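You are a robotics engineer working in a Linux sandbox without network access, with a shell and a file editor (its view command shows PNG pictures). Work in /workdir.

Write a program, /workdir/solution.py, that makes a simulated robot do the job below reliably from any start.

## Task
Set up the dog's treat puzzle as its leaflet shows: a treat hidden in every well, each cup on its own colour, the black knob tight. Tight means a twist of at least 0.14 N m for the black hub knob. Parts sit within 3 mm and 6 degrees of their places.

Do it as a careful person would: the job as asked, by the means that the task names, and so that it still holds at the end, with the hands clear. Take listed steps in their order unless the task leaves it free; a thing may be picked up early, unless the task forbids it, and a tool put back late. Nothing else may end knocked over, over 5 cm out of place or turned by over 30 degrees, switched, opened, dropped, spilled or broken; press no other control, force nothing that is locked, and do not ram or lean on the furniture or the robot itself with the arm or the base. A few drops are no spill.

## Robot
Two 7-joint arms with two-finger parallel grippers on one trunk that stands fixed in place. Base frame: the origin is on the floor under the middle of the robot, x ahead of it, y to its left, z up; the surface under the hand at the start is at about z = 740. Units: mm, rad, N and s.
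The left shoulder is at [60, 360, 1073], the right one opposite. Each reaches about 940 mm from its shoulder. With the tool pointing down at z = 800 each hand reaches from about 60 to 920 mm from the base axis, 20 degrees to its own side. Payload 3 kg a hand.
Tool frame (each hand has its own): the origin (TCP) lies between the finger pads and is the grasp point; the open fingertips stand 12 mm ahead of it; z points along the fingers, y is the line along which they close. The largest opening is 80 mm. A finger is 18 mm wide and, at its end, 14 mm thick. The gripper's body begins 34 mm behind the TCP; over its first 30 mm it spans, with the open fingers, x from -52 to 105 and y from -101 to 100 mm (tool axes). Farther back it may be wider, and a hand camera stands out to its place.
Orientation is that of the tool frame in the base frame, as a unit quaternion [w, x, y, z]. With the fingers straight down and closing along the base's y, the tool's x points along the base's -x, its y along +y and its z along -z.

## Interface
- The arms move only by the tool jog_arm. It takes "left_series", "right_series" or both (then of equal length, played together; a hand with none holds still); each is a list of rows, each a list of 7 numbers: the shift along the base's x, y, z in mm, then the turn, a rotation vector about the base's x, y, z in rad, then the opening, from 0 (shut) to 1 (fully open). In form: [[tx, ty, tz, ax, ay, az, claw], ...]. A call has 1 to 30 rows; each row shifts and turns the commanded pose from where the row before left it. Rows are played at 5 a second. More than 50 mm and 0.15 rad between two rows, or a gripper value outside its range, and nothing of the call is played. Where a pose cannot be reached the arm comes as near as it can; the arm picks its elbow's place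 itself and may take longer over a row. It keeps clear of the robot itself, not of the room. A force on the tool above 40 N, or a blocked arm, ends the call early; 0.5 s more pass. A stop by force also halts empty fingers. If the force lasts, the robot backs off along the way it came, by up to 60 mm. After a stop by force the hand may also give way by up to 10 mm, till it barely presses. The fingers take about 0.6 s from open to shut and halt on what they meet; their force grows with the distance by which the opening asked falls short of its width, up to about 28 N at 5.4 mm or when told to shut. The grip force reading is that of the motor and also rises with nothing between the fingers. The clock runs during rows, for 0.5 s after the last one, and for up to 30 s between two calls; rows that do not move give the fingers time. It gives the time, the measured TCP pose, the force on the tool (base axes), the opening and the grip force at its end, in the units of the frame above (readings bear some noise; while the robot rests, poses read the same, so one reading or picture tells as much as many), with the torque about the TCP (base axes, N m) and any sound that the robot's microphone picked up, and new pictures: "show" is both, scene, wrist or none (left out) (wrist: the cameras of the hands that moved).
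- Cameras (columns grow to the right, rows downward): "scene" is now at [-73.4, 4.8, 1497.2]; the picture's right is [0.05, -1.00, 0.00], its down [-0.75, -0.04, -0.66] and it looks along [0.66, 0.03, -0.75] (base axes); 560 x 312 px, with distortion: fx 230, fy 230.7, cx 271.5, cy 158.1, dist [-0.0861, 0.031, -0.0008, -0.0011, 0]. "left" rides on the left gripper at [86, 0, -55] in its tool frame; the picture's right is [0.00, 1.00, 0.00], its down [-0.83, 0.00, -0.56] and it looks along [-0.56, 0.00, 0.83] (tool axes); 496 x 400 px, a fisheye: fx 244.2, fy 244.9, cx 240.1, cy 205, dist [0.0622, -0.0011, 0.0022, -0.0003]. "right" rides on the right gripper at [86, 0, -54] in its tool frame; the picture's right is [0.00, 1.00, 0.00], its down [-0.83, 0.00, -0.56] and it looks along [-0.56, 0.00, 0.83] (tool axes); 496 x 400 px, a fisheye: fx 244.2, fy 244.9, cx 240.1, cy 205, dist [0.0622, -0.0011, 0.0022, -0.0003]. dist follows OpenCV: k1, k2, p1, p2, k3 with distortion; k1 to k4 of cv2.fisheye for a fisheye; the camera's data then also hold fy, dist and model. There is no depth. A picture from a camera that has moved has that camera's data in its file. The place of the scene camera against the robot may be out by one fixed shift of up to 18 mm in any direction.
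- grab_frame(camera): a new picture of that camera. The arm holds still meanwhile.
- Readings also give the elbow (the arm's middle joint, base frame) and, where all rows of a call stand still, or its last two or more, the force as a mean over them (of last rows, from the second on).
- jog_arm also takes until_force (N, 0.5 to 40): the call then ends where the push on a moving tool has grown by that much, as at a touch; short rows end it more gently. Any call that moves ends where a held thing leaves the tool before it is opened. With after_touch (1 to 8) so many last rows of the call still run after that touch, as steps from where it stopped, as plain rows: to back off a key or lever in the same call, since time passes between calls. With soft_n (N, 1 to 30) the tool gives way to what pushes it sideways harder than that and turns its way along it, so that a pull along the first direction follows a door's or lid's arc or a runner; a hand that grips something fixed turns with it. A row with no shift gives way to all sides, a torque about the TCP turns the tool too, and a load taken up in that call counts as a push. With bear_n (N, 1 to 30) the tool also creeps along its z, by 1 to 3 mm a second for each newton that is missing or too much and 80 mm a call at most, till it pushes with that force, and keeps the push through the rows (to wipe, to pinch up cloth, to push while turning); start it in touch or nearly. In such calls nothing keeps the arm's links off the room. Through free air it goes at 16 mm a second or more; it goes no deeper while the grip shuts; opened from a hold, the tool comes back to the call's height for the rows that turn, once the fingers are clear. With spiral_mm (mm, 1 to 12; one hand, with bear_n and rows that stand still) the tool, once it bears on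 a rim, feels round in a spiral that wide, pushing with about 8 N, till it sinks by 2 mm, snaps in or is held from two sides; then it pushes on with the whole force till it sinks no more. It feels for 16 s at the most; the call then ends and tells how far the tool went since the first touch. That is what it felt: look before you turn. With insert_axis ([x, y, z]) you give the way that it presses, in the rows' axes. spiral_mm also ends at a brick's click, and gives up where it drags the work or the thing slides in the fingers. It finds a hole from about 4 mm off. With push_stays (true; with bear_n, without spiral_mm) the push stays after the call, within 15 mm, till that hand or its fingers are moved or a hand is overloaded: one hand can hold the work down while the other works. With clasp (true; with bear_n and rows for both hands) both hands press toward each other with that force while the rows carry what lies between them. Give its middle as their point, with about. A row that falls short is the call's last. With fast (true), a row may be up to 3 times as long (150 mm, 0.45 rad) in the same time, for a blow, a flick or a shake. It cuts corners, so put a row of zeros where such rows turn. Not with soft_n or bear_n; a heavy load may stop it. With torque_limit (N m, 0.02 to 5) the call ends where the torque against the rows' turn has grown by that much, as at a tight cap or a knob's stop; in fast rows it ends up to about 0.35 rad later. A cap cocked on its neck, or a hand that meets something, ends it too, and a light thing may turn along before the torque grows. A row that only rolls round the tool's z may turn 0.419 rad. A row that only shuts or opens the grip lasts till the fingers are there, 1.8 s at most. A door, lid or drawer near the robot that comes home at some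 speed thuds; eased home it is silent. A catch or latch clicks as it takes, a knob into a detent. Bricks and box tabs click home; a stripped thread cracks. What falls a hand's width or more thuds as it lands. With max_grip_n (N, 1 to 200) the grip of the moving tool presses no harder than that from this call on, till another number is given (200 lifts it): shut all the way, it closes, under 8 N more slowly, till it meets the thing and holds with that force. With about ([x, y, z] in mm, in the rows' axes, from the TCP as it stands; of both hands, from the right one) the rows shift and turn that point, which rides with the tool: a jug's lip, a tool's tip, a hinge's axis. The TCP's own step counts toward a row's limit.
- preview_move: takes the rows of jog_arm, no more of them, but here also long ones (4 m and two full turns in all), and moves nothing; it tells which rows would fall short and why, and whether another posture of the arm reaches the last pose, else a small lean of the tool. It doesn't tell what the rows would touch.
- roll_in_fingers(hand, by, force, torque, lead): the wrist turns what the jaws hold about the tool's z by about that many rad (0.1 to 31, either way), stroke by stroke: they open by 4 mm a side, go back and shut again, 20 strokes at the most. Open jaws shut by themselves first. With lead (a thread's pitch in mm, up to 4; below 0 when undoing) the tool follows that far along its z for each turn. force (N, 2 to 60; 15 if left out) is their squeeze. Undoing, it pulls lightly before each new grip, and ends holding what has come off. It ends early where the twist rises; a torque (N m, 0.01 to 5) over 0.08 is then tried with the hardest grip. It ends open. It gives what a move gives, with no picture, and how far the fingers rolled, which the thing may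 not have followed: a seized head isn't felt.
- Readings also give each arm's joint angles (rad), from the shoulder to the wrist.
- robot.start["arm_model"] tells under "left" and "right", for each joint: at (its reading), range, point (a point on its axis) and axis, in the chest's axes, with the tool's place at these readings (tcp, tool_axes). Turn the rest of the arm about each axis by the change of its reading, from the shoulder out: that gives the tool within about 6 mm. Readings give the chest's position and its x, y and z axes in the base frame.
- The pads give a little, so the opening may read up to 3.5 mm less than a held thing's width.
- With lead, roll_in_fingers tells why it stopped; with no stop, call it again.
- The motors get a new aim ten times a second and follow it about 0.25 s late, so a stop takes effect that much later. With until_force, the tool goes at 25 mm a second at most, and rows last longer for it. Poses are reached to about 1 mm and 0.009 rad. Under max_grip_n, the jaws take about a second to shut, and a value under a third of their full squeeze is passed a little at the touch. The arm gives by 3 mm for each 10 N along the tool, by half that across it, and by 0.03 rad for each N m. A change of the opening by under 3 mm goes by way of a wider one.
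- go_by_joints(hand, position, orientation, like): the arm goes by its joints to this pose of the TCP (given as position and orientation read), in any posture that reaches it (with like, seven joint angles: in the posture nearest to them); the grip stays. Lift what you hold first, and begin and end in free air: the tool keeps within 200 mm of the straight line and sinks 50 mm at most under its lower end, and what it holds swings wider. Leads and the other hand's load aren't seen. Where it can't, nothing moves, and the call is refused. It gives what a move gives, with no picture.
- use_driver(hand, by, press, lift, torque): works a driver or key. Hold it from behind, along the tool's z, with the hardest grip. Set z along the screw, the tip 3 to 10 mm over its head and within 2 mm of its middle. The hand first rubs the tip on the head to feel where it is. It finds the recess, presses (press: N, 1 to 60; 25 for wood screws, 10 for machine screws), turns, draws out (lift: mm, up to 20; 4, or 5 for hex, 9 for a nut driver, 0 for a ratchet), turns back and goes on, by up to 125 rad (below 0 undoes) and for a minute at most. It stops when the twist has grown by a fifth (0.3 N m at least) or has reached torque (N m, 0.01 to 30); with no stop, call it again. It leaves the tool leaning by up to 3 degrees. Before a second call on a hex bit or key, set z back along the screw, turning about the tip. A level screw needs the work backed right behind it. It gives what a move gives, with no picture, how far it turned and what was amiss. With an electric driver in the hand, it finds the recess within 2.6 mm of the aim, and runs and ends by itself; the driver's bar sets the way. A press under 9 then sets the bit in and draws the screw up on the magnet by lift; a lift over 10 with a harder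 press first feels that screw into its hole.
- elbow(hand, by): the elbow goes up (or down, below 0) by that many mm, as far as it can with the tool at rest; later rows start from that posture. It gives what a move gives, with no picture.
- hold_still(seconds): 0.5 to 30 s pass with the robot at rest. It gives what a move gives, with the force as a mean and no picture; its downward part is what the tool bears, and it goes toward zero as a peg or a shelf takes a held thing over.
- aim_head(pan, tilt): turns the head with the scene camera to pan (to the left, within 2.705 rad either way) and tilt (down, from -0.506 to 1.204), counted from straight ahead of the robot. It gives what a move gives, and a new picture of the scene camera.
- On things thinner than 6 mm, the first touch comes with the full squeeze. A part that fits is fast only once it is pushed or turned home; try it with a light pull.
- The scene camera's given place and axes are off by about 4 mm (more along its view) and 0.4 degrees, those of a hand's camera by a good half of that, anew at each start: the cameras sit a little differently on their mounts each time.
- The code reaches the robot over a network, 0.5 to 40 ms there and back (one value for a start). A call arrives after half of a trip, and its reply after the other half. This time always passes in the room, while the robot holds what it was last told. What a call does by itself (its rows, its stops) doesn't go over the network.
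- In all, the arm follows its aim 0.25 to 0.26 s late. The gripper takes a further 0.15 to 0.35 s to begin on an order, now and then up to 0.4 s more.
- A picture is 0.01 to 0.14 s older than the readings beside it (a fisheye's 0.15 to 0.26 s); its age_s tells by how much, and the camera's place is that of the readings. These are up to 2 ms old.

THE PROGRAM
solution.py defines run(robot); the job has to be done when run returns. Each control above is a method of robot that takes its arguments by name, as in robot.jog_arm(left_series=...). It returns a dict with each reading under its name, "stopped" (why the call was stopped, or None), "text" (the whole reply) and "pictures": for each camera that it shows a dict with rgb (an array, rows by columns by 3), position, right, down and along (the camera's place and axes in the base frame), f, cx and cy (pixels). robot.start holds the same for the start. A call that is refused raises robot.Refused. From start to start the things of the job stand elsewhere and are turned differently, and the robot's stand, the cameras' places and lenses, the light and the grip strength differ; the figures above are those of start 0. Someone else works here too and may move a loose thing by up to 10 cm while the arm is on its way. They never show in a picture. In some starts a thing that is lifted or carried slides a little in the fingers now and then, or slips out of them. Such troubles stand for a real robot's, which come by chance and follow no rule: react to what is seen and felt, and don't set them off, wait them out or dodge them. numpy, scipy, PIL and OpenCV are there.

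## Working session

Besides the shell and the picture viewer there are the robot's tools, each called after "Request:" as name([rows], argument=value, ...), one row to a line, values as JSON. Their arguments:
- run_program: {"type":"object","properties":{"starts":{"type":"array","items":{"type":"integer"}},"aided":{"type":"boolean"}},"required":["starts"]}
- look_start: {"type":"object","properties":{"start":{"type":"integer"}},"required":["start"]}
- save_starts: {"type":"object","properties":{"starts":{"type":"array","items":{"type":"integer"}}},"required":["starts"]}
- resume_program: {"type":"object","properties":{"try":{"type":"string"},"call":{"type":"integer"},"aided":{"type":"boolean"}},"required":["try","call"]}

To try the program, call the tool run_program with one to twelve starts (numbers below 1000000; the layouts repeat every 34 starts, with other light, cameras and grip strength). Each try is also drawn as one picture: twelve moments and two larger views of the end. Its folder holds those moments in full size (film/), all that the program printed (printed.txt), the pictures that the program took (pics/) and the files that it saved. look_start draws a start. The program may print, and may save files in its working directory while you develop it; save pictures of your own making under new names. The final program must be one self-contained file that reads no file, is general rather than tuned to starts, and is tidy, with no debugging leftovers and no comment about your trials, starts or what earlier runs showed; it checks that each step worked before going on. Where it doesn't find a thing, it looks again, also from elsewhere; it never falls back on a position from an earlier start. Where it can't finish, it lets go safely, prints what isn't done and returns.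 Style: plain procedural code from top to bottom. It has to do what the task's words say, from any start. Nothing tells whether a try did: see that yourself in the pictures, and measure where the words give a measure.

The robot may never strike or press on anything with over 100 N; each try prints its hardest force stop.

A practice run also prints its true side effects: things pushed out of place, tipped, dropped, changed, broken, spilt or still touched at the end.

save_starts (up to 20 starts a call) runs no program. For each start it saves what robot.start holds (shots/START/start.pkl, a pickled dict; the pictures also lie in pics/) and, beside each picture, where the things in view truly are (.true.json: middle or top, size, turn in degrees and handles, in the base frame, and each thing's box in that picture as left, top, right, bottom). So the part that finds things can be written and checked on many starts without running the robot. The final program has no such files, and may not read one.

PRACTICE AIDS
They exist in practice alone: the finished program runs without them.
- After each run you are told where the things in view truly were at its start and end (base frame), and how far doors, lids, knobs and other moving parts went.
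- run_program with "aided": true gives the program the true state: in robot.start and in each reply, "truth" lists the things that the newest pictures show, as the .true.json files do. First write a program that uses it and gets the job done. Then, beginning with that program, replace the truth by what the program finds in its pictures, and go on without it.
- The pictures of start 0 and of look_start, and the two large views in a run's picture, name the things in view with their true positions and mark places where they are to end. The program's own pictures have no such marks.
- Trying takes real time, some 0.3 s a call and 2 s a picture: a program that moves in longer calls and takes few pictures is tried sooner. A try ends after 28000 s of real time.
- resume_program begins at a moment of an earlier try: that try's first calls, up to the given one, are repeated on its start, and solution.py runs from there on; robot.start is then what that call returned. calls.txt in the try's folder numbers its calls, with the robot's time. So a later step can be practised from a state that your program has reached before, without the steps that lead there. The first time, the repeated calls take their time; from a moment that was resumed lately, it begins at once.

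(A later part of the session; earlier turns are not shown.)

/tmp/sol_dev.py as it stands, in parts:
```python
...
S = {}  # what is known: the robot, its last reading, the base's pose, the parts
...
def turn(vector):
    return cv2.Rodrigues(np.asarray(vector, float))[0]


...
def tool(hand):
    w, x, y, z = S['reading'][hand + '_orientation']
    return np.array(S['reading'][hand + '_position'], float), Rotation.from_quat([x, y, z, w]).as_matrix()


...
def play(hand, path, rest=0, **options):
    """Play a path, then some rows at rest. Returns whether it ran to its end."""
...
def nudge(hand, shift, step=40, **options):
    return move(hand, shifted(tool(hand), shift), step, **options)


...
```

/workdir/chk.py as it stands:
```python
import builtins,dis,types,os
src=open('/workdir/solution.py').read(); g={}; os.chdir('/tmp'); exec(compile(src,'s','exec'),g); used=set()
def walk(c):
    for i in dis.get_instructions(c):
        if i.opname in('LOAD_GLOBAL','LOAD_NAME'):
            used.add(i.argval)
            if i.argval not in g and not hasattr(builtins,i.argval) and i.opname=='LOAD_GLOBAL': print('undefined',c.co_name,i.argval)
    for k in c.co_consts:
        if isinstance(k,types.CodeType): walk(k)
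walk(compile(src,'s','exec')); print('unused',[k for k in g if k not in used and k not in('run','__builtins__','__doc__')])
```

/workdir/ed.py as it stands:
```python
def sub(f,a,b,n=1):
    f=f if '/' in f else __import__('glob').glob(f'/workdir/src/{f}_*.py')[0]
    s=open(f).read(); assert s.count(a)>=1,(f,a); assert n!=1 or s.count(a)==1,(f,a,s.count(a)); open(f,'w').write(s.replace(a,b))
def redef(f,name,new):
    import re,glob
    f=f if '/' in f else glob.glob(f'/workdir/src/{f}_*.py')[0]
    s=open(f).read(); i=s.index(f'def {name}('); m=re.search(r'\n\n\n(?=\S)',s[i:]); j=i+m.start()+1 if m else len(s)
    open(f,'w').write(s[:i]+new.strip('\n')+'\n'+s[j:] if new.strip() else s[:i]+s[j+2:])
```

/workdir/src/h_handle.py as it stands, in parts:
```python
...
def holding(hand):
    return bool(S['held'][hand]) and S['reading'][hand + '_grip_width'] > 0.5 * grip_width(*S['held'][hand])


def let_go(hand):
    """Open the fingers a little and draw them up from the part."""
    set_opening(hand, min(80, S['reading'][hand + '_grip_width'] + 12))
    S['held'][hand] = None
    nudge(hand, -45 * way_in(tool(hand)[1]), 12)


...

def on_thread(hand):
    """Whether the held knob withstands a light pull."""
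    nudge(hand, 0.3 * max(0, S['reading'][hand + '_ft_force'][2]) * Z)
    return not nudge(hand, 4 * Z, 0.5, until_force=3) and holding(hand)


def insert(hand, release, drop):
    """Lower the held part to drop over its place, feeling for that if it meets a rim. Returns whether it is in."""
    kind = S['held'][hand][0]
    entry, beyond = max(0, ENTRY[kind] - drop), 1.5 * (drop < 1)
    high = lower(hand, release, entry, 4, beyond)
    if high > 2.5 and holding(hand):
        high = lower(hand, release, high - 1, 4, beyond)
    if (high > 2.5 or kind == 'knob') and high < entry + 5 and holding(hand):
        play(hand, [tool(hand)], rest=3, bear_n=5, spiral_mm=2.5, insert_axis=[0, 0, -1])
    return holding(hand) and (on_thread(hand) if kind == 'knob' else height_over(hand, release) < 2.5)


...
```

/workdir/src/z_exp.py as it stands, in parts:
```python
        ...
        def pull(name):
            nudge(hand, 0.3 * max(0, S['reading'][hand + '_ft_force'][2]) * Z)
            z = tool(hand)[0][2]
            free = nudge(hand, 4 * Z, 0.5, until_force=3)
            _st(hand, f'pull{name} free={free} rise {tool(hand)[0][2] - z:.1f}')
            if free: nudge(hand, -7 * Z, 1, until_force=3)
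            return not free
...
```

```bash
cd /workdir; cat src/z_dev.py src/z_exp.py ed.py devlib.py dg.py
```

```text
# ================= development only
import pickle, time, traceback
np.set_printoptions(precision=1, suppress=True, linewidth=200)
_F = open('log.txt', 'w'); _PICS = []; _D = dict(depth=0, calls=0, truth=None, t=0)
def log(*a):
    _F.write(f"{_D['t']:6.1f} #{_D['calls']} " + ' ' * _D['depth'] + ' '.join(map(str, a)) + '\n'); _F.flush()
def _kind(name):
    w = name.split(); return w[0] if w[-1] == 'cup' else w[-1]
def _rel(p): return np.asarray(p) - (S['bench'][0] if 'bench' in S else 0)
def _true(kind, p):
    T = [t for t in _D['truth'] or [] if kind in t['name'] and 'centre' in t]
    if not T: return ''
    t = min(T, key=lambda t: norm(np.array(t['centre']) - p))
    return f"err{p - np.array(t['centre'])} t{t['tilt']} y{t['yaw']}"
def _show(v):
    if isinstance(v, tuple) and len(v) == 2 and isinstance(v[1], np.ndarray) and v[1].shape == (3, 3):
        R = v[1] @ DOWN if v[1][2, 2] < -0.3 else v[1]; l, y = lean_and_yaw(R)
        return f"({_rel(v[0]) if norm(v[0]) > 400 else v[0]} l{norm(l) / DEG:.0f} y{y / DEG:.1f})"
        if 'rgb' in v: return 'pic'
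        if 'kind' in v: return f"{v['kind']}{_show(v['pose'])} s{v.get('score', 0):.2f} {_true(v['kind'], v['pose'][0])}"
        return '{' + ' '.join(f'{k}:{_show(x)}' for k, x in v.items()) + '}'
    if isinstance(v, (list, tuple)): return '[' + ' '.join(map(_show, v)) + ']'
    if isinstance(v, float): return f'{v:.1f}'
    return str(v)
class _Robot:
    def __init__(self, robot): self.robot = robot; self.start = robot.start; self.Refused = robot.Refused
    def __getattr__(self, name):
        def call(**kw):
            _D['calls'] += 1
            try: r = getattr(self.robot, name)(**kw)
            except self.Refused as e: log('REFUSED', name, e); raise
            _D['t'] = r.get('time', _D['t'])
            if r.get('truth'): _D['truth'] = r['truth']['things'] if isinstance(r['truth'], dict) else r['truth']
            known = ('time', 'left_', 'right_', 'chest', 'head', 'left j', 'right j')
            text = ' / '.join(l for l in r['text'].split('\n') if not l.startswith(known))
            h = kw.get('hand') or ('left' if 'left_series' in kw else 'right')
            if 'left_joint angles' in r:
                _D.setdefault('q', []).append((_D['calls'], r['left_joint angles'], r['right_joint angles']))
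                if 'bench' in S: _D['room'] = min(_D.get('room', 999), elbow_room('left', np.array([r['left_joint angles']]))[0])
            if name == 'preview_move':
                if 'fall short' in text: log('PREVIEW', text[:300])
            elif name != 'grab_frame' and (r.get('stopped') or name not in ('jog_arm', 'go_by_joints') or 'leant' in text or 'touch' in text or 'bear_n' in kw or 'sound' in text or 'short' in text):
                if 'changed by as much' in text: text = 'TOUCH ' + text.split('as the tool got')[-1]
                log('>', name, {k: v for k, v in kw.items() if 'series' not in k}, _rel(r[h + '_position']), 'F', r[h + '_ft_force'], 'T', r[h + '_wrist_torque'], 'w', r[h + '_grip_width'], '|', r.get('stopped') and 'STOP', text[:420])
            return r
        return call
def _wrap(name, after=None, before=False):
    f = globals()[name]
    def g(*a, **k):
        if before: log(name, *([before(*a)] if callable(before) else [_show(x) for x in a]))
        _D['depth'] += 1
        try: r = f(*a, **k)
        finally: _D['depth'] -= 1
        note = after(r, *a, **k) if after else _show(r)
        if note is not None: log(name, '->', note)
        return r
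    globals()[name] = g
def _pic(r, hand):
    _PICS.append(dict(call=_D['calls'], truth=_D['truth'], base=S['base'], bench=S['bench'], held=S['held'][hand], mount=S['mount'][hand], wood=dict(S['wood']),
                      parts=[dict(p) for p in S['parts']], **{k: v for k, v in r.items() if k not in ('rgb', 'free', 'colour', 'light', 'cues')}))
_fit = fit
def fit(*a, **k):
    r = _fit(*a, **k); _D.setdefault('shares', []).append(r[1]); del _D['shares'][:-4]; return r
def _q(n=1): return ' '.join(str(np.round(q * 100).astype(int)) for q in _D['shares'][-n:])
_wrap('look', _pic)
_wrap('fit_mount', lambda r, p, s: f"{S['base'][0]} yaw {lean_and_yaw(S['base'][1])[1] / DEG:.2f} mount {r[0]} {turn_vector(r[1]) / DEG} {_q()}")
_wrap('touch_deck'); _wrap('survey', before=True); _wrap('look_for_lost', before=True); _wrap('put_away', before=True)
_wrap('update', lambda r, p, m, radius: '\n        '.join([''] + [_show(q) for q in S['parts'] if not q['place']]) if radius > 200 else None)
_wrap('inspect', lambda r, h, p: h + ' ' + (_show(r[0]) if r[0] else 'GONE ' + _show(p)))
_wrap('make_plan', lambda r, *a: r and f"{r['hand']} {_show(r['grip'])} o{r['opening']} {_show(r['relay'])}" or 'NONE')
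_wrap('still_there', lambda r, h, p, _: f"{r[0] - p['pose'][0]} {_true(p['kind'], r[0])} {_q()} fill{_D.get('fill', 0):.2f}" if r else f"MOVED {_q()} fill{_D.get('fill', 0):.2f} {_true(p['kind'], p['pose'][0])}")
_wrap('pick', lambda r, p, plan, _: f"{r} w{S['reading'][plan['hand'] + '_grip_width']} {_show(S['held'][plan['hand']])}")
_wrap('check_hold', lambda r, p: f"{_show(S['held'][p['hand']][1])} pitch{np.arcsin(S['held'][p['hand']][1][1][0, 2]) / DEG:.1f} {_true(S['held'][p['hand']][0], compose(p['tool'], S['held'][p['hand']][1])[0])} {_q(4)}")
_wrap('follow_base', lambda r, p, *a: f"{r} {S['base'][0]} y{lean_and_yaw(S['base'][1])[1] / DEG:.2f} {_q()}")
_wrap('settle', lambda r, h, p, *a: f"{r} {tool(h)[0] - p[0]}" if not r or norm(tool(h)[0] - p[0]) > 1.2 else None)
_wrap('lower', lambda r, h, rel, *a: f"{r:.1f} {_show(rel)} xy{(compose(tool(h), S['held'][h][1])[0] - rel[0])[:2]}")
_wrap('travel', lambda r, h, e, *a: None if r else f"FAILED {h} {_show(e)} {_show(tool(h))} {S['reading'][h + '_joint angles']}")
_wrap('offset_of', lambda r, p, _: f"{p['kind']} {r and _show(r)} {_q()} fill{_D.get('fill', 0):.2f} goal-true {_true(p['kind'], p['pose'][0])}")
_wrap('filled', lambda r, *a: _D.update(fill=r))
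_wrap('bring', lambda *a: None, before=lambda k, p, b: f"{k} {p} barred {len(b)}")
_wrap('check', lambda r, k, p: None if r else f'NOT SET {k} {p}')
_wrap('on_thread'); _wrap('insert', lambda r, *a: None if r else 'INSERT FAILED')
_wrap('unwind', lambda r, h, *a: f"{h} {_show(tool(h))} {S['reading'][h + '_joint angles']}", before=lambda h, *a: f"{h} {_show(tool(h))} {S['reading'][h + '_joint angles']}")
for _n in ('reseat', 'locate_base', 'search', 'clear_hands', 'review', 'tighten', 'slide_home', 'screw_home'): _wrap(_n, lambda *a: None, before=True)
_wrap('turn_wheel', lambda *a: None, before=lambda w, y: f'{y / DEG:.1f}')
_wrap('ring_of', lambda r, c, p: f'{c} {r}')
_wrap('swing_elbow', lambda r, h, sw: f"{h} {len(sw)} {np.round(sw[-1], 2).tolist()} got {S['reading'][h + '_joint angles']}")
_wrap('turn_over', before=True); _wrap('take_over', lambda r, t, g: f"{S['reading'][t + '_grip_width']} {S['reading'][g + '_grip_width']} {_show(S['held'][t])}", before=True)
_wrap('put_down', lambda *a: None, before=True)
_run = run
def run(robot):
    t0 = time.time()
    try: _run(_Robot(robot))
    except Exception: log(traceback.format_exc()); print(traceback.format_exc()[-600:])
    log('real', time.time() - t0, 'cpu', time.process_time(), 'room', _D.get('room')); pickle.dump(_PICS, open('log.pkl', 'wb'))
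# ---- experiment
def _knob_truth(hand):
    look(hand)
    T = [t for t in _D['truth'] or [] if 'knob' in t['name'] and 'centre' in t]
    return (f"{np.array(T[0]['centre']) - S['base'][0]} t{T[0]['tilt']} y{T[0]['yaw']}" if T else 'unseen')
def _st(hand, what):
    r = S['reading']
    log('EXP', what, 'tcp', to_local(S['base'], tool(hand)[0]), 'yaw', round(lean_and_yaw(tool(hand)[1] @ DOWN)[1] / DEG), 'lean', round(norm(lean_and_yaw(tool(hand)[1] @ DOWN)[0]) / DEG, 1), 'F', r[hand + '_ft_force'], 'T', r[hand + '_wrist_torque'], 'w', r[hand + '_grip_width'], 'knob', _knob_truth(hand))
def _exp(robot):
    S.update(robot=robot, reading=robot.start, working=None, parts=[], surveys=0, wood={}, tight=False,
             deck=TABLE_HEIGHT - TABLE_Z, opening=dict.fromkeys(HANDS, 80), held=dict.fromkeys(HANDS),
             mount=dict.fromkeys(HANDS, (np.zeros(3), np.eye(3))))
    get_bearings()
    set_all('wheel')
    rng = np.random.default_rng(int(S['base'][0][0] * 10))
    hand = None
    for trial in range(10):
        a = rng.uniform(0, 6.28); off = np.array([np.cos(a), np.sin(a), 0]) * (0.7, 1.3, 1.8)[trial % 3]
        place = np.array([0, 0, 37.0]) + off
        for _ in range(6):
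            if hand and holding(hand) and set_in(hand, place): break
            if hand and holding(hand): continue
            if not loose('knob'): search('knob')
            hand = bring('knob', place, [])
            if hand: break
        else: return
        hold = S['held'][hand]
        _st(hand, f'TRIAL {trial} off {off} lowered')
        def pull(name):
            nudge(hand, 0.3 * max(0, S['reading'][hand + '_ft_force'][2]) * Z)
            z = tool(hand)[0][2]
            free = nudge(hand, 4 * Z, 0.5, until_force=3)
            _st(hand, f'pull{name} free={free} rise {tool(hand)[0][2] - z:.1f}')
            if free: nudge(hand, -7 * Z, 1, until_force=3)
            return not free
        def spiral():
            play(hand, [tool(hand)], rest=3, bear_n=5, spiral_mm=2.5, insert_axis=[0, 0, -1]); _st(hand, 'spiral')
        def twist():
            here = tool(hand)
            play(hand, [(here[0], turn(-Z * a) @ here[1]) for a in np.arange(0, 0.91, 0.3)], bear_n=4); _st(hand, 'turned')
        if trial % 4 == 0: pull('0')
        if trial % 2: spiral()
        twist()
        if not pull('A'):
            spiral(); twist(); pull('B')
        S['reading'] = S['robot'].roll_in_fingers(hand=hand, by=3, force=20, torque=KNOB_TORQUE, lead=KNOB_LEAD)
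        _st(hand, 'rolled')
        if S['reading'][hand + '_grip_width'] < 20:
            S['held'][hand] = None; set_opening(hand, 44); nudge(hand, 40 * Z, 12); check('knob', (0, 0, 30)); hand = None
            continue
        S['opening'][hand] = 44
        move(hand, (on_base((0, 0, 44))[0], turn(Z * middle_yaw(hand, tool(hand)[0])) @ DOWN), 2)
        for _ in range(3):
            S['reading'] = S['robot'].roll_in_fingers(hand=hand, by=-12, force=20, lead=-KNOB_LEAD)
            if 25 < S['reading'][hand + '_grip_width'] < 31: break
        S['opening'][hand] = 0
        _st(hand, 'undone')
        nudge(hand, 20 * Z, 2, until_force=8)
        S['held'][hand] = 'knob', (np.array([0, 0, 7.3]), hold[1][1])
        move(hand, (tool(hand)[0], turn(Z * middle_yaw(hand, tool(hand)[0])) @ DOWN))
        check_hold(look(hand))
    clear_hands()
_run = _exp
def sub(f,a,b,n=1):
    f=f if '/' in f else __import__('glob').glob(f'/workdir/src/{f}_*.py')[0]
    s=open(f).read(); assert s.count(a)>=1,(f,a); assert n!=1 or s.count(a)==1,(f,a,s.count(a)); open(f,'w').write(s.replace(a,b))
def redef(f,name,new):
    import re,glob
    f=f if '/' in f else glob.glob(f'/workdir/src/{f}_*.py')[0]
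    s=open(f).read(); i=s.index(f'def {name}('); m=re.search(r'\n\n\n(?=\S)',s[i:]); j=i+m.start()+1 if m else len(s)
    open(f,'w').write(s[:i]+new.strip('\n')+'\n'+s[j:] if new.strip() else s[:i]+s[j+2:])
import numpy as np, cv2, json, pickle, glob, sys
def source(extra=()):
    return ''.join(open(f).read() for f in sorted(glob.glob('/workdir/src/[a-y]_*.py'))+list(extra))
def loadsol():
    import types
    m=types.ModuleType('sol'); open('/tmp/sol_dev.py','w').write(source()); exec(compile(source(),'/tmp/sol_dev.py','exec'),m.__dict__); return m
if __name__=='__main__':
    open('/workdir/solution.py','w').write(source(sys.argv[1:]))
import sys,glob,re
pat=re.compile(r'leant|blocked|FAILED|NOT SET|MOVED|GONE|put_away|look_for_lost \w|REFUSED|sound|held thing|NONE|survey$|locate_base|tighten|turn_wheel|Traceback|pick -> False|follow_base -> False|spiral|out of reach|touched|passed its limit|unwind \w|reseat')
for d in sorted(glob.glob(f'runs/{sys.argv[1]}*')):
    try: L=open(d+'/log.txt').read().split('\n')
    except FileNotFoundError: continue
    last=[l for l in L if ' real ' in l]
    print('==',d[5:],open(d+'/printed.txt').read().strip()[-200:].replace('\n',' / '),'|',re.sub(r'(\.\d)\d+',r'\1',last[-1].strip()) if last else '', 'previews',sum('PREVIEW' in l for l in L),'swings',sum('swing_elbow' in l for l in L),'relays',sum('put_down' in l for l in L))
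    n=0
    for l in L:
        if pat.search(l) and 'PREVIEW' not in l:
            n+=1
            if n<=int(sys.argv[2] if len(sys.argv)>2 else 14):
                l=re.sub(r' F \[.*?\] T \[.*?\]','',l); l=re.sub(r' +',' ',l).split(' ',2)[-1] if l.startswith(' ') else re.sub(r' +',' ',l).split(' ',1)[-1]
                print('   ',l[:150])
    if n>14: print('    ...',n)
```

```bash
cd /workdir; export OMP_NUM_THREADS=1; cat > /tmp/e.py <<'EOF'
from ed import *
redef('h','on_thread','''
def on_thread(hand):
    """Turn the held knob a little on its post. Returns whether it then withstands a light pull."""
    position, R = tool(hand)
    play(hand, [(position, R @ turn(Z * angle)) for angle in (0, 0.3, 0.6, 0.9)], bear_n=4)
    nudge(hand, 0.3 * max(0, S['reading'][hand + '_ft_force'][2]) * Z)
    if not nudge(hand, 4 * Z, 0.5, until_force=3):
        return holding(hand)
    nudge(hand, -7 * Z, 1, until_force=3)
    return False
''')
sub('h','''    if (high > 2.5 or kind == 'knob') and high < entry + 5 and holding(hand):
        play(hand, [tool(hand)], rest=3, bear_n=5, spiral_mm=2.5, insert_axis=[0, 0, -1])
''','''    if high > entry + 5 or not holding(hand):
        return False
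    if high < 2.5 and (kind != 'knob' or on_thread(hand)):
        return True
    play(hand, [tool(hand)], rest=3, bear_n=5, spiral_mm=2.5, insert_axis=[0, 0, -1])
''')
sub('i','''        else:
            let_go(hand)
        if kind == 'cover':''','''        else:
            nudge(hand, 1.5 * Z)  # room for the fingertips to open over the rails and rings
            let_go(hand)
        if kind == 'cover':''')
EOF
python3 /tmp/e.py 2>&1 || PYTHONPATH=. python3 /tmp/e.py; sed -n '/^def on_thread/,/^def release_at/p' src/h_handle.py; python3 devlib.py; python3 chk.py; python3 devlib.py src/z_dev.py; ls runs | tail -15; ls runs | grep -E 'start(33|67|101|135|169|203|237|271)$'
```

```text
def on_thread(hand):
    """Turn the held knob a little on its post. Returns whether it then withstands a light pull."""
    position, R = tool(hand)
    play(hand, [(position, R @ turn(Z * angle)) for angle in (0, 0.3, 0.6, 0.9)], bear_n=4)
    nudge(hand, 0.3 * max(0, S['reading'][hand + '_ft_force'][2]) * Z)
    if not nudge(hand, 4 * Z, 0.5, until_force=3):
        return holding(hand)
    nudge(hand, -7 * Z, 1, until_force=3)
    return False


def insert(hand, release, drop):
    """Lower the held part to drop over its place, feeling for that if it meets a rim. Returns whether it is in."""
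    kind = S['held'][hand][0]
    entry, beyond = max(0, ENTRY[kind] - drop), 1.5 * (drop < 1)
    high = lower(hand, release, entry, 4, beyond)
    if high > 2.5 and holding(hand):
        high = lower(hand, release, high - 1, 4, beyond)
    if high > entry + 5 or not holding(hand):
        return False
    if high < 2.5 and (kind != 'knob' or on_thread(hand)):
        return True
    play(hand, [tool(hand)], rest=3, bear_n=5, spiral_mm=2.5, insert_axis=[0, 0, -1])
    return holding(hand) and (on_thread(hand) if kind == 'knob' else height_over(hand, release) < 2.5)


def release_at(hand, goal, slants=None):
unused []
026_start148
026_start185
026_start206
027_start239
027_start242
027_start245
027_start252
027_start257
027_start259
027_start260
027_start261
027_start263
027_start265
027_start266
027_start270
010_start101
018_start67
023_start33
```

Request:
run_program(starts=[272,274,275,277,278,280,281,282,283,284,285,287], aided=true)

```text
start 272: the program ran to its end; ended at 1273 s after 792 calls; force stops 0; side effects: none; picture: runs/028_start272/film.png
truly, at the start (base frame, mm): liver treat middle [369.0, 18.0, 748.0], turned 26.0 degrees; liver treat middle [504.0, -88.0, 757.0], turned -47.0 degrees; liver treat middle [446.0, 48.0, 751.0], turned -89.0 degrees; liver treat middle [404.0, 114.0, 748.0], turned -31.0 degrees; liver treat middle [477.0, 184.0, 757.0], turned -15.0 degrees; liver treat middle [475.0, 318.0, 757.0], turned -25.0 degrees; liver treat middle [478.0, 94.0, 757.0], turned 144.0 degrees; red hiding cup middle [808.0, -280.0, 762.0], turned 22.0 degrees; yellow hiding cup middle [720.0, -178.0, 766.0], turned -90.0 degrees; green hiding cup middle [880.0, -207.0, 757.0], turned -149.0 degrees; orange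 sliding cover middle [384.0, 255.0, 755.0], turned 160.0 degrees; white locking peg middle [498.0, -183.0, 771.0], turned -158.0 degrees; orange sliding cover middle [585.0, 397.0, 764.0], turned -90.0 degrees; white locking peg middle [484.0, -139.0, 771.0], turned 2.0 degrees; purple spinner wheel middle [710.0, 352.0, 759.0], turned -90.0 degrees; black hub knob middle [416.0, -25.0, 749.0], turned 2.0 degrees
truly, at the end (base frame, mm): red hiding cup middle [584.0, 136.0, 793.0], turned 125.0 degrees; yellow hiding cup middle [584.0, 68.0, 793.0], turned -90.0 degrees; green hiding cup middle [729.0, 101.0, 793.0], turned -149.0 degrees; orange sliding cover middle [704.0, 7.0, 791.0], turned -90.0 degrees; white locking peg middle [665.0, 7.0, 782.0], turned -97.0 degrees; orange sliding cover middle [705.0, 197.0, 791.0], turned -90.0 degrees; white locking peg middle [666.0, 196.0, 782.0], turned 92.0 degrees; purple spinner wheel middle [654.0, 101.0, 786.0], turned -91.0 degrees; black hub knob middle [654.0, 102.0, 806.0], turned 17.0 degrees
The puzzle is set up.

start 274: the program ran to its end; ended at 1284 s after 794 calls; force stops 0; side effects: none; picture: runs/028_start274/film.png
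truly, at the start (base frame, mm): liver treat middle [562.0, -86.0, 757.0], turned 64.0 degrees; liver treat middle [542.0, 286.0, 757.0], turned -27.0 degrees; liver treat middle [575.0, -179.0, 757.0], turned -1.0 degrees; liver treat middle [572.0, -290.0, 757.0], turned -45.0 degrees; liver treat middle [433.0, 122.0, 748.0], turned 166.0 degrees; liver treat middle [559.0, 53.0, 757.0], turned 92.0 degrees; liver treat middle [449.0, 45.0, 748.0], turned 138.0 degrees; red hiding cup middle [539.0, -17.0, 766.0], turned 45.0 degrees; yellow hiding cup middle [770.0, -228.0, 766.0], turned -90.0 degrees; green hiding cup middle [770.0, -303.0, 766.0], turned -90.0 degrees; orange sliding cover middle [535.0, 228.0, 764.0], turned -179.0 degrees; white locking peg middle [828.0, -363.0, 762.0], turned -15.0 degrees; orange sliding cover middle [535.0, 368.0, 764.0], turned 27.0 degrees; white locking peg middle [496.0, -150.0, 762.0], turned -39.0 degrees; purple spinner wheel middle [760.0, 302.0, 759.0], turned -90.0 degrees; black hub knob middle [845.0, -207.0, 756.0], turned 174.0 degrees
truly, at the end (base frame, mm): liver treat middle [780.0, 52.0, 767.0], turned -12.0 degrees; liver treat middle [635.0, 86.0, 767.0], turned -15.0 degrees; liver treat middle [636.0, 18.0, 767.0], turned 166.0 degrees; red hiding cup middle [636.0, 87.0, 793.0], turned 90.0 degrees; yellow hiding cup middle [635.0, 18.0, 793.0], turned -90.0 degrees; green hiding cup middle [780.0, 52.0, 793.0], turned -106.0 degrees; orange sliding cover middle [756.0, 147.0, 791.0], turned -90.0 degrees; white locking peg middle [717.0, -43.0, 782.0], turned -34.0 degrees; orange sliding cover middle [755.0, -43.0, 791.0], turned 90.0 degrees; white locking peg middle [716.0, 147.0,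 782.0], turned 51.0 degrees; purple spinner wheel middle [704.0, 52.0, 786.0], turned -91.0 degrees; black hub knob middle [705.0, 52.0, 806.0], turned -126.0 degrees
The puzzle is set up.

start 275: the program ran to its end; ended at 1317 s after 783 calls; force stops 0; side effects: none; picture: runs/028_start275/film.png
truly, at the start (base frame, mm): liver treat middle [535.0, 47.0, 748.0], turned 159.0 degrees; liver treat middle [479.0, 30.0, 748.0], turned -13.0 degrees; liver treat middle [605.0, 377.0, 757.0], turned 166.0 degrees; liver treat middle [492.0, -124.0, 748.0], turned 40.0 degrees; liver treat middle [500.0, -215.0, 748.0], turned -99.0 degrees; liver treat middle [526.0, -19.0, 748.0], turned 90.0 degrees; liver treat middle [550.0, 96.0, 752.0], turned 94.0 degrees; red hiding cup middle [820.0, -153.0, 766.0], turned -90.0 degrees; yellow hiding cup middle [579.0, -228.0, 766.0], turned -38.0 degrees; green hiding cup middle [820.0, -303.0, 766.0], turned -90.0 degrees; orange sliding cover middle [470.0, 104.0, 755.0], turned 146.0 degrees; white locking peg middle [598.0, -22.0, 771.0], turned -109.0 degrees; orange sliding cover middle [685.0, 347.0, 764.0], turned -90.0 degrees; white locking peg middle [885.0, -288.0, 771.0], turned -171.0 degrees; purple spinner wheel middle [810.0, 302.0, 759.0], turned -90.0 degrees; black hub knob middle [608.0, -143.0, 757.0], turned -99.0 degrees
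truly, at the end (base frame, mm): liver treat middle [684.0, 85.0, 767.0], turned 136.0 degrees; liver treat middle [828.0, 51.0, 767.0], turned 100.0 degrees; liver treat middle [684.0, 17.0, 767.0], turned -24.0 degrees; red hiding cup middle [685.0, 86.0, 793.0], turned -30.0 degrees; yellow hiding cup middle [684.0, 17.0, 793.0], turned -37.0 degrees; green hiding cup middle [831.0, 51.0, 793.0], turned -108.0 degrees; orange sliding cover middle [804.0, -45.0, 791.0], turned -90.0 degrees; white locking peg middle [767.0, 146.0, 782.0], turned -34.0 degrees; orange sliding cover middle [804.0, 145.0, 791.0], turned -90.0 degrees; white locking peg middle [766.0, -43.0, 782.0], turned 173.0 degrees; purple spinner wheel middle [754.0, 51.0, 786.0], turned -91.0 degrees; black hub knob middle [754.0, 51.0, 806.0], turned -86.0 degrees
The puzzle is set up.

start 277: the program ran to its end; ended at 1322 s after 834 calls; force stops 0; side effects: none; picture: runs/028_start277/film.png
truly, at the start (base frame, mm): liver treat middle [484.0, 236.0, 757.0], turned 31.0 degrees; liver treat middle [498.0, 391.0, 757.0], turned 4.0 degrees; liver treat middle [492.0, -61.0, 757.0], turned -96.0 degrees; liver treat middle [446.0, -114.0, 751.0], turned 92.0 degrees; liver treat middle [383.0, 40.0, 748.0], turned -52.0 degrees; liver treat middle [446.0, -51.0, 748.0], turned -7.0 degrees; liver treat middle [446.0, -237.0, 752.0], turned 85.0 degrees; red hiding cup middle [720.0, -153.0, 766.0], turned -90.0 degrees; yellow hiding cup middle [804.0, -313.0, 763.0], turned 127.0 degrees; green hiding cup middle [720.0, -303.0, 766.0], turned -90.0 degrees; orange sliding cover middle [328.0, 112.0, 755.0], turned 41.0 degrees; white locking peg middle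 [449.0, 9.0, 762.0], turned -103.0 degrees; orange sliding cover middle [585.0, 347.0, 764.0], turned -90.0 degrees; white locking peg middle [379.0, -33.0, 762.0], turned -109.0 degrees; purple spinner wheel middle [710.0, 302.0, 759.0], turned -90.0 degrees; black hub knob middle [783.0, -233.0, 757.0], turned -113.0 degrees
truly, at the end (base frame, mm): red hiding cup middle [585.0, 85.0, 793.0], turned -30.0 degrees; yellow hiding cup middle [585.0, 16.0, 793.0], turned 174.0 degrees; green hiding cup middle [731.0, 51.0, 793.0], turned -105.0 degrees; orange sliding cover middle [705.0, -43.0, 791.0], turned 90.0 degrees; white locking peg middle [666.0, 147.0, 782.0], turned -13.0 degrees; orange sliding cover middle [705.0, 146.0, 791.0], turned -90.0 degrees; white locking peg middle [666.0, -43.0, 782.0], turned -49.0 degrees; purple spinner wheel middle [655.0, 51.0, 786.0], turned -90.0 degrees; black hub knob middle [655.0, 51.0, 806.0], turned -96.0 degrees
The puzzle is set up.

start 278: the program ran to its end; ended at 1331 s after 818 calls; force stops 0; side effects: none; picture: runs/028_start278/film.png
truly, at the start (base frame, mm): liver treat middle [472.0, -76.0, 748.0], turned -40.0 degrees; liver treat middle [519.0, -15.0, 748.0], turned 179.0 degrees; liver treat middle [502.0, 122.0, 748.0], turned -47.0 degrees; liver treat middle [592.0, -270.0, 757.0], turned 79.0 degrees; liver treat middle [562.0, -18.0, 757.0], turned 86.0 degrees; liver treat middle [608.0, 172.0, 757.0], turned 130.0 degrees; liver treat middle [611.0, -33.0, 757.0], turned -165.0 degrees; red hiding cup middle [820.0, -203.0, 766.0], turned -90.0 degrees; yellow hiding cup middle [820.0, -278.0, 766.0], turned -90.0 degrees; green hiding cup middle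 [610.0, -218.0, 766.0], turned 4.0 degrees; orange sliding cover middle [685.0, 217.0, 764.0], turned -90.0 degrees; white locking peg middle [573.0, -317.0, 771.0], turned -91.0 degrees; orange sliding cover middle [518.0, 198.0, 755.0], turned 87.0 degrees; white locking peg middle [878.0, -331.0, 771.0], turned 160.0 degrees; purple spinner wheel middle [810.0, 252.0, 759.0], turned -90.0 degrees; black hub knob middle [504.0, -227.0, 749.0], turned -10.0 degrees
truly, at the end (base frame, mm): liver treat middle [685.0, -33.0, 767.0], turned -40.0 degrees; liver treat middle [685.0, 36.0, 767.0], turned 94.0 degrees; red hiding cup middle [686.0, 36.0, 793.0], turned -30.0 degrees; yellow hiding cup middle [684.0, -31.0, 793.0], turned -75.0 degrees; green hiding cup middle [830.0, 1.0, 793.0], turned 65.0 degrees; orange sliding cover middle [805.0, 96.0, 791.0], turned -90.0 degrees; white locking peg middle [767.0, -93.0, 782.0], turned -106.0 degrees; orange sliding cover middle [805.0, -93.0, 791.0], turned -90.0 degrees; white locking peg middle [767.0, 97.0, 782.0], turned 130.0 degrees; purple spinner wheel middle [755.0, 3.0, 786.0], turned -90.0 degrees; black hub knob middle [755.0, 2.0, 806.0], turned 35.0 degrees
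The puzzle is set up.

start 280: the program ran to its end; ended at 1225 s after 786 calls; force stops 0; side effects: none; picture: runs/028_start280/film.png
truly, at the start (base frame, mm): liver treat middle [414.0, 29.0, 748.0], turned -53.0 degrees; liver treat middle [546.0, 100.0, 757.0], turned 68.0 degrees; liver treat middle [546.0, 48.0, 757.0], turned 151.0 degrees; liver treat middle [478.0, -7.0, 748.0], turned 152.0 degrees; liver treat middle [481.0, -54.0, 748.0], turned -72.0 degrees; liver treat middle [500.0, 123.0, 752.0], turned 72.0 degrees; liver treat middle [437.0, 125.0, 748.0], turned -24.0 degrees; red hiding cup middle [850.0, -236.0, 763.0], turned 115.0 degrees; yellow hiding cup middle [770.0, -228.0, 766.0], turned -90.0 degrees; green hiding cup middle [856.0, -329.0, 762.0], turned -124.0 degrees; orange sliding cover middle [635.0, 267.0, 764.0], turned -90.0 degrees; white locking peg middle [561.0, -235.0, 771.0], turned -17.0 degrees; orange sliding cover middle [516.0, 330.0, 764.0], turned 99.0 degrees; white locking peg middle [499.0, -225.0, 762.0], turned -24.0 degrees; purple spinner wheel middle [760.0, 302.0, 759.0], turned -90.0 degrees; black hub knob middle [555.0, -139.0, 757.0], turned 77.0 degrees
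truly, at the end (base frame, mm): liver treat middle [633.0, 18.0, 767.0], turned -38.0 degrees; liver treat middle [778.0, 51.0, 767.0], turned -102.0 degrees; liver treat middle [633.0, 85.0, 767.0], turned -25.0 degrees; red hiding cup middle [633.0, 85.0, 793.0], turned -126.0 degrees; yellow hiding cup middle [633.0, 18.0, 793.0], turned -91.0 degrees; green hiding cup middle [778.0, 50.0, 793.0], turned -95.0 degrees; orange sliding cover middle [753.0, 146.0, 791.0], turned -90.0 degrees; white locking peg middle [716.0, 145.0, 782.0], turned 73.0 degrees; orange sliding cover middle [753.0, -44.0, 791.0], turned 90.0 degrees; white locking peg middle [715.0, -44.0, 782.0], turned 50.0 degrees; purple spinner wheel middle [703.0, 51.0, 786.0], turned -91.0 degrees; black hub knob middle [703.0, 51.0, 806.0], turned 84.0 degrees
The puzzle is set up.

start 281: the program ran to its end; ended at 1427 s after 875 calls; force stops 0; side effects: none; picture: runs/028_start281/film.png
truly, at the start (base frame, mm): liver treat middle [595.0, 101.0, 757.0], turned 61.0 degrees; liver treat middle [461.0, 140.0, 748.0], turned 90.0 degrees; liver treat middle [576.0, 171.0, 757.0], turned 92.0 degrees; liver treat middle [545.0, -7.0, 748.0], turned 41.0 degrees; liver treat middle [508.0, 146.0, 748.0], turned -5.0 degrees; liver treat middle [547.0, 44.0, 751.0], turned -90.0 degrees; liver treat middle [614.0, -27.0, 757.0], turned -58.0 degrees; red hiding cup middle [903.0, -182.0, 763.0], turned 73.0 degrees; yellow hiding cup middle [592.0, -167.0, 766.0], turned -92.0 degrees; green hiding cup middle [820.0, -203.0, 766.0], turned -90.0 degrees; orange sliding cover middle [537.0, 278.0, 760.0], turned -51.0 degrees; white locking peg middle [579.0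, -115.0, 771.0], turned -105.0 degrees; orange sliding cover middle [545.0, 349.0, 761.0], turned -80.0 degrees; white locking peg middle [725.0, -133.0, 771.0], turned -90.0 degrees; purple spinner wheel middle [810.0, 402.0, 759.0], turned -90.0 degrees; black hub knob middle [545.0, -65.0, 749.0], turned 119.0 degrees
truly, at the end (base frame, mm): red hiding cup middle [684.0, 185.0, 793.0], turned 56.0 degrees; yellow hiding cup middle [684.0, 119.0, 793.0], turned -122.0 degrees; green hiding cup middle [829.0, 151.0, 793.0], turned -31.0 degrees; orange sliding cover middle [803.0, 57.0, 791.0], turned 90.0 degrees; white locking peg middle [765.0, 57.0, 782.0], turned -15.0 degrees; orange sliding cover middle [805.0, 246.0, 791.0], turned -90.0 degrees; white locking peg middle [767.0, 246.0, 782.0], turned -45.0 degrees; purple spinner wheel middle [754.0, 152.0, 786.0], turned -90.0 degrees; black hub knob middle [754.0, 152.0, 806.0], turned 55.0 degrees
The puzzle is set up.

start 282: the program ran to its end; ended at 1467 s after 890 calls; force stops 0; side effects: none; picture: runs/028_start282/film.png
truly, at the start (base frame, mm): liver treat middle [487.0, 149.0, 757.0], turned 78.0 degrees; liver treat middle [444.0, 224.0, 751.0], turned 88.0 degrees; liver treat middle [435.0, 107.0, 748.0], turned -26.0 degrees; liver treat middle [442.0, 56.0, 751.0], turned -87.0 degrees; liver treat middle [518.0, -189.0, 757.0], turned 55.0 degrees; liver treat middle [448.0, -126.0, 748.0], turned -91.0 degrees; liver treat middle [505.0, -80.0, 757.0], turned -90.0 degrees; red hiding cup middle [720.0, -53.0, 766.0], turned -90.0 degrees; yellow hiding cup middle [887.0, -125.0, 757.0], turned -147.0 degrees; green hiding cup middle [886.0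, -229.0, 757.0], turned -111.0 degrees; orange sliding cover middle [490.0, 427.0, 764.0], turned -60.0 degrees; white locking peg middle [463.0, -52.0, 771.0], turned -90.0 degrees; orange sliding cover middle [481.0, 313.0, 764.0], turned -85.0 degrees; white locking peg middle [507.0, -40.0, 771.0], turned 4.0 degrees; purple spinner wheel middle [710.0, 402.0, 759.0], turned -90.0 degrees; black hub knob middle [332.0, 30.0, 749.0], turned -177.0 degrees
truly, at the end (base frame, mm): red hiding cup middle [583.0, 186.0, 793.0], turned -75.0 degrees; yellow hiding cup middle [583.0, 118.0, 793.0], turned -131.0 degrees; green hiding cup middle [729.0, 153.0, 793.0], turned -97.0 degrees; orange sliding cover middle [704.0, 57.0, 791.0], turned -90.0 degrees; white locking peg middle [665.0, 247.0, 782.0], turned 0.0 degrees; orange sliding cover middle [704.0, 247.0, 791.0], turned -90.0 degrees; white locking peg middle [666.0, 58.0, 782.0], turned -3.0 degrees; purple spinner wheel middle [654.0, 153.0, 786.0], turned -90.0 degrees; black hub knob middle [653.0, 152.0, 806.0], turned -166.0 degrees
The puzzle is set up.

start 283: the program ran to its end; ended at 1327 s after 817 calls; force stops 0; side effects: none; picture: runs/028_start283/film.png
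truly, at the start (base frame, mm): liver treat middle [497.0, 156.0, 751.0], turned -91.0 degrees; liver treat middle [523.0, 113.0, 757.0], turned 141.0 degrees; liver treat middle [479.0, -153.0, 748.0], turned 176.0 degrees; liver treat middle [453.0, 149.0, 748.0], turned -65.0 degrees; liver treat middle [428.0, 31.0, 748.0], turned 132.0 degrees; liver treat middle [520.0, 55.0, 757.0], turned -158.0 degrees; liver treat middle [550.0, -121.0, 757.0], turned -94.0 degrees; red hiding cup middle [497.0, -237.0, 763.0], turned -156.0 degrees; yellow hiding cup middle [854.0, -352.0, 763.0], turned -162.0 degrees; green hiding cup middle [850.0, -248.0, 763.0], turned 96.0 degrees; orange sliding cover middle [519.0, -30.0, 764.0], turned 35.0 degrees; white locking peg middle [846.0, -417.0, 762.0], turned 52.0 degrees; orange sliding cover middle [635.0, 297.0, 764.0], turned -90.0 degrees; white locking peg middle [568.0, -193.0, 771.0], turned -110.0 degrees; purple spinner wheel middle [760.0, 252.0, 759.0], turned -90.0 degrees; black hub knob middle [435.0, -172.0, 749.0], turned -174.0 degrees
truly, at the end (base frame, mm): liver treat middle [635.0, 36.0, 767.0], turned 11.0 degrees; liver treat middle [635.0, -32.0, 767.0], turned -36.0 degrees; liver treat middle [779.0, 0.0, 767.0], turned 87.0 degrees; red hiding cup middle [634.0, 36.0, 793.0], turned -94.0 degrees; yellow hiding cup middle [634.0, -32.0, 793.0], turned -103.0 degrees; green hiding cup middle [780.0, 2.0, 793.0], turned 112.0 degrees; orange sliding cover middle [755.0, 97.0, 791.0], turned -90.0 degrees; white locking peg middle [716.0, -93.0, 782.0], turned 37.0 degrees; orange sliding cover middle [755.0, -94.0, 791.0], turned -90.0 degrees; white locking peg middle [717.0, 97.0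, 782.0], turned -50.0 degrees; purple spinner wheel middle [704.0, 2.0, 786.0], turned -90.0 degrees; black hub knob middle [704.0, 2.0, 806.0], turned -157.0 degrees
The puzzle is set up.

start 284: the program ran to its end; ended at 1199 s after 785 calls; force stops 0; side effects: none; picture: runs/028_start284/film.png
truly, at the start (base frame, mm): liver treat middle [514.0, 55.0, 757.0], turned 174.0 degrees; liver treat middle [556.0, 55.0, 757.0], turned -61.0 degrees; liver treat middle [444.0, 76.0, 748.0], turned 140.0 degrees; liver treat middle [450.0, 146.0, 748.0], turned 168.0 degrees; liver treat middle [527.0, -220.0, 757.0], turned 90.0 degrees; liver treat middle [563.0, -303.0, 757.0], turned 120.0 degrees; liver treat middle [468.0, -163.0, 748.0], turned -14.0 degrees; red hiding cup middle [770.0, -203.0, 766.0], turned -90.0 degrees; yellow hiding cup middle [900.0, -306.0, 757.0], turned 63.0 degrees; green hiding cup middle [513.0, -286.0, 766.0], turned 1.0 degrees; orange sliding cover middle [428.0, -1.0, 755.0], turned -155.0 degrees; white locking peg middle [675.0, -213.0, 771.0], turned -90.0 degrees; orange sliding cover middle [503.0, 267.0, 762.0], turned -177.0 degrees; white locking peg middle [545.0, -73.0, 771.0], turned 61.0 degrees; purple spinner wheel middle [760.0, 252.0, 759.0], turned -90.0 degrees; black hub knob middle [408.0, -133.0, 749.0], turned -46.0 degrees
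truly, at the end (base frame, mm): liver treat middle [633.0, -31.0, 767.0], turned 153.0 degrees; liver treat middle [634.0, 38.0, 767.0], turned 179.0 degrees; red hiding cup middle [633.0, 37.0, 793.0], turned -31.0 degrees; yellow hiding cup middle [633.0, -31.0, 793.0], turned 107.0 degrees; green hiding cup middle [778.0, 1.0, 793.0], turned 60.0 degrees; orange sliding cover middle [753.0, -93.0, 791.0], turned 89.0 degrees; white locking peg middle [715.0, -93.0, 782.0], turned -121.0 degrees; orange sliding cover middle [754.0, 96.0, 791.0], turned 89.0 degrees; white locking peg middle [716.0, 98.0, 782.0], turned 120.0 degrees; purple spinner wheel middle [703.0, 3.0, 786.0], turned -91.0 degrees; black hub knob middle [703.0, 3.0, 806.0], turned -13.0 degrees
The puzzle is set up.

start 285: the program ran to its end; ended at 1231 s after 802 calls; force stops 0; side effects: none; picture: runs/028_start285/film.png
truly, at the start (base frame, mm): liver treat middle [557.0, 328.0, 757.0], turned 3.0 degrees; liver treat middle [561.0, 121.0, 757.0], turned 157.0 degrees; liver treat middle [543.0, 194.0, 757.0], turned 66.0 degrees; liver treat middle [496.0, -84.0, 748.0], turned 139.0 degrees; liver treat middle [431.0, -18.0, 748.0], turned -121.0 degrees; liver treat middle [494.0, -145.0, 748.0], turned -55.0 degrees; liver treat middle [475.0, -4.0, 748.0], turned 172.0 degrees; red hiding cup middle [770.0, -203.0, 766.0], turned -90.0 degrees; yellow hiding cup middle [856.0, -362.0, 762.0], turned -140.0 degrees; green hiding cup middle [858.0, -288.0, 762.0], turned -154.0 degrees; orange sliding cover middle [542.0, 245.0, 764.0], turned -88.0 degrees; white locking peg middle [511.0, -286.0, 771.0], turned 10.0 degrees; orange sliding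 cover middle [486.0, 88.0, 760.0], turned 144.0 degrees; white locking peg middle [498.0, -238.0, 762.0], turned 164.0 degrees; purple spinner wheel middle [760.0, 252.0, 759.0], turned -90.0 degrees; black hub knob middle [547.0, -201.0, 757.0], turned 2.0 degrees
truly, at the end (base frame, mm): liver treat middle [635.0, 37.0, 767.0], turned -27.0 degrees; liver treat middle [779.0, 3.0, 767.0], turned 178.0 degrees; liver treat middle [635.0, -31.0, 767.0], turned 155.0 degrees; red hiding cup middle [634.0, 37.0, 793.0], turned -31.0 degrees; yellow hiding cup middle [634.0, -32.0, 793.0], turned -81.0 degrees; green hiding cup middle [780.0, 2.0, 793.0], turned -164.0 degrees; orange sliding cover middle [755.0, -92.0, 791.0], turned -90.0 degrees; white locking peg middle [716.0, -93.0, 782.0], turned -50.0 degrees; orange sliding cover middle [755.0, 98.0, 791.0], turned -90.0 degrees; white locking peg middle [716.0, 97.0, 782.0], turned -104.0 degrees; purple spinner wheel middle [704.0, 3.0, 786.0], turned -90.0 degrees; black hub knob middle [704.0, 3.0, 806.0], turned 18.0 degrees
The puzzle is set up.

start 287: the program ran to its end; ended at 1292 s after 850 calls; force stops 0; side effects: none; picture: runs/028_start287/film.png
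truly, at the start (base frame, mm): liver treat middle [441.0, 121.0, 748.0], turned -99.0 degrees; liver treat middle [534.0, 333.0, 757.0], turned -137.0 degrees; liver treat middle [558.0, -114.0, 757.0], turned -65.0 degrees; liver treat middle [459.0, -28.0, 748.0], turned -121.0 degrees; liver treat middle [573.0, -217.0, 757.0], turned -82.0 degrees; liver treat middle [496.0, -176.0, 748.0], turned 24.0 degrees; liver treat middle [471.0, 54.0, 748.0], turned -124.0 degrees; red hiding cup middle [770.0, -103.0, 766.0], turned -90.0 degrees; yellow hiding cup middle [921.0, -208.0, 757.0], turned 95.0 degrees; green hiding cup middle [854.0, -164.0, 763.0], turned 167.0 degrees; orange sliding cover middle [395.0, 265.0, 755.0], turned -158.0 degrees; white locking peg middle [675.0, -113.0, 771.0], turned -90.0 degrees; orange sliding cover middle [635.0, 397.0, 764.0], turned -90.0 degrees; white locking peg middle [520.0, -222.0, 771.0], turned 45.0 degrees; purple spinner wheel middle [502.0, 213.0, 758.0], turned -156.0 degrees; black hub knob middle [500.0, -111.0, 754.0], turned 50.0 degrees
truly, at the end (base frame, mm): red hiding cup middle [634.0, 135.0, 793.0], turned -30.0 degrees; yellow hiding cup middle [633.0, 67.0, 793.0], turned 140.0 degrees; green hiding cup middle [779.0, 101.0, 793.0], turned -174.0 degrees; orange sliding cover middle [752.0, 6.0, 791.0], turned -90.0 degrees; white locking peg middle [715.0, 196.0, 782.0], turned -30.0 degrees; orange sliding cover middle [753.0, 196.0, 791.0], turned -90.0 degrees; white locking peg middle [716.0, 6.0, 782.0], turned 105.0 degrees; purple spinner wheel middle [703.0, 102.0, 786.0], turned -87.0 degrees; black hub knob middle [703.0, 102.0, 806.0], turned 10.0 degrees
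The puzzle is set up.
```

```bash
cd /workdir; cp -r src old/src_028; python3 dg.py 028 12; grep -h "on_thread" runs/028*/log.txt | awk '{print $NF}' | sort | uniq -c
```

```text
== 028_start272 The puzzle is set up. | 1272.5 #792 real 2237.6 cpu 291.1 room 52.0 previews 0 swings 8 relays 1
    #320 unwind left ([-215.4 -53.7 -0.4] l31 y1.4) [1.459, 0.672, -0.438, 2.461, 0.941, -0.281, 0.216]
    #440 unwind left ([-271. 153.9 9.4] l0 y-109.4) [0.408, 0.187, -0.061, 2.876, 0.124, 0.08, -1.686]
== 028_start274 The puzzle is set up. | 1284.1 #794 real 2206.3 cpu 258.3 room 19.2 previews 0 swings 2 relays 1
    #423 > jog_arm {'bear_n': 5, 'spiral_mm': 2.5, 'insert_axis': [0, 0, -1]} [-51.2 -94.7 25.5] w 17.0 | STOP the left tool went since the first touch: [
== 028_start275 The puzzle is set up. | 1316.8 #783 real 2287.3 cpu 361.0 room 43.1 previews 0 swings 7 relays 0
    #96 unwind left ([-215.5 46.4 5.4] l32 y-22.9) [0.848, 0.635, -0.145, 2.382, 0.66, -0.405, -0.325]
    #146 unwind right ([-228.3 -70.8 4.4] l15 y45.1) [0.445, 0.576, 0.14, 2.246, -0.241, 0.068, 0.005]
    #544 unwind right ([ -15.4 -177.5 77.8] l40 y-65.9) [0.325, 0.738, 0.169, 1.716, 1.499, -0.103, 0.021]
    #558 make_plan -> NONE
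== 028_start277 The puzzle is set up. | 1322.5 #834 real 2275.8 cpu 317.3 room 20.5 previews 0 swings 3 relays 1
    #214 pick -> False w39.9 None
    #220 inspect -> left GONE treat([-271.7 -11.8 -28. ] l0 y0.0) s1.99 err[-46.4 -50.9 0.1] t0 y-54.0
== 028_start278 The puzzle is set up. | 1331.2 #818 real 2071.2 cpu 224.0 room 37.9 previews 0 swings 7 relays 0
    #439 > jog_arm {'bear_n': 5, 'spiral_mm': 2.5, 'insert_axis': [0, 0, -1]} [-49.2 -94. 26.2] w 17.3 | STOP the right tool went since the first touch: [
    #499 reseat [12 95 6] [-0.4 0.2 3.4]
    #514 > jog_arm {'bear_n': 5, 'spiral_mm': 2.5, 'insert_axis': [0, 0, -1]} [ 9.8 93.9 24.3] w 22.0 | STOP the left tool went since the first touch: [-0
    #522 unwind left ([ -7.3 165.9 92.9] l40 y47.0) [0.14, 0.672, 0.14, 1.984, 0.003, -0.206, 1.033]
    #573 unwind right ([-49.1 -54.3 93.1] l40 y88.3) [0.609, 0.696, -0.311, 1.892, -0.829, -0.195, -0.229]
    #803 unwind right ([-164. 52.5 51.2] l40 y-147.7) [1.038, 0.764, -0.51, 2.049, -0.588, -0.375, -2.293]
== 028_start280 The puzzle is set up. | 1225.0 #786 real 1985.0 cpu 240.5 room 41.9 previews 0 swings 3 relays 0
    #187 unwind left ([-211.3 70.7 4.5] l35 y-12.4) [0.93, 0.623, -0.138, 2.501, 0.808, -0.527, -0.194]
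    #771 unwind right ([-164.4 45.3 47.2] l40 y-142.1) [0.538, 0.688, 0.133, 1.796, -2.236, 0.063, -0.972]
== 028_start281 The puzzle is set up. | 1426.7 #875 real 2350.9 cpu 321.1 room 60.7 previews 0 swings 3 relays 2
    #174 > jog_arm {} [-1.4 28.2 67.4] w 0.0 | STOP stopped in row 13 (left hand): the held thing left the tool; the commanded pose is now the measured on
    #174 look_for_lost left
    #343 unwind left ([-213.4 -108.9 -0.6] l29 y-0.6) [1.225, 0.73, -0.468, 2.274, 0.56, -0.166, 0.339]
    #434 unwind left ([-211.9 197.2 15. ] l13 y10.7) [0.147, 0.396, -0.014, 2.519, 0.639, 0.0, -0.316]
    #558 > jog_arm {'bear_n': 5, 'spiral_mm': 2.5, 'insert_axis': [0, 0, -1]} [10.3 94.5 25.2] w 21.7 | STOP the left tool went since the first touch: [-0
    #609 unwind left ([-17.4 -13.2 77.5] l40 y67.0) [0.152, 0.709, 0.208, 1.974, 0.195, -0.232, 1.225]
== 028_start282 The puzzle is set up. | 1467.2 #890 real 2441.0 cpu 349.4 room 68.3 previews 0 swings 7 relays 3
    #289 unwind left ([-217.8 -95.4 3.8] l46 y-176.1) [0.644, 0.429, 0.126, 2.424, -2.023, 0.672, -0.401]
    #311 unwind left ([-242.9 -71.5 24.1] l30 y-74.7) [0.29, 0.351, 0.424, 2.461, 1.97, 0.176, -2.587]
    #383 unwind left ([-216.3 73.5 0.3] l29 y-2.4) [1.592, 0.689, -0.888, 2.525, 2.587, 0.248, -1.695]
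    #813 unwind right ([-73.1 -37. 70.5] l30 y60.6) [0.445, 0.689, 0.314, 1.93, 0.148, 0.056, -0.564]
    #881 unwind left ([-37.2 168.7 77.9] l40 y79.4) [0.466, 0.407, -0.314, 2.185, 2.494, 0.173, -0.857]
== 028_start283 The puzzle is set up. | 1327.0 #817 real 2225.1 cpu 297.0 room 26.0 previews 0 swings 7 relays 1
    #777 unwind right ([-212.4 -238. 16.7] l18 y57.3) [0.518, 0.407, -0.408, 2.456, -1.621, -0.087, 0.798]
== 028_start284 The puzzle is set up. | 1198.8 #785 real 2046.8 cpu 245.3 room 19.5 previews 0 swings 6 relays 0
    #388 > jog_arm {'bear_n': 5, 'spiral_mm': 2.5, 'insert_axis': [0, 0, -1]} [-49.4 95.7 25.5] w 17.6 | STOP the right tool went since the first touch: [
== 028_start285 The puzzle is set up. | 1230.7 #802 real 2084.0 cpu 253.4 room 24.0 previews 0 swings 4 relays 0
    #212 still_there -> MOVED [99 97 0] fill0.00 err[44.3 14. -0.1] t0 y-121.0
    #212 pick -> False w39.5 None
    #218 inspect -> right GONE treat([-229.4 -5.5 -28. ] l0 y0.0) s2.07 err[44.3 14. -0.1] t0 y-121.0
== 028_start287 The puzzle is set up. | 1292.0 #850 real 2192.9 cpu 277.4 room 22.3 previews 0 swings 0 relays 0
    #434 unwind left ([-310.1 163.9 8.8] l0 y-67.4) [0.164, 0.199, 0.066, 2.848, -0.183, 0.098, -0.764]
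    #610 turn_wheel 6.9
    #619 turn_wheel 7.4
    #704 turn_wheel 3.1
     12 True
```

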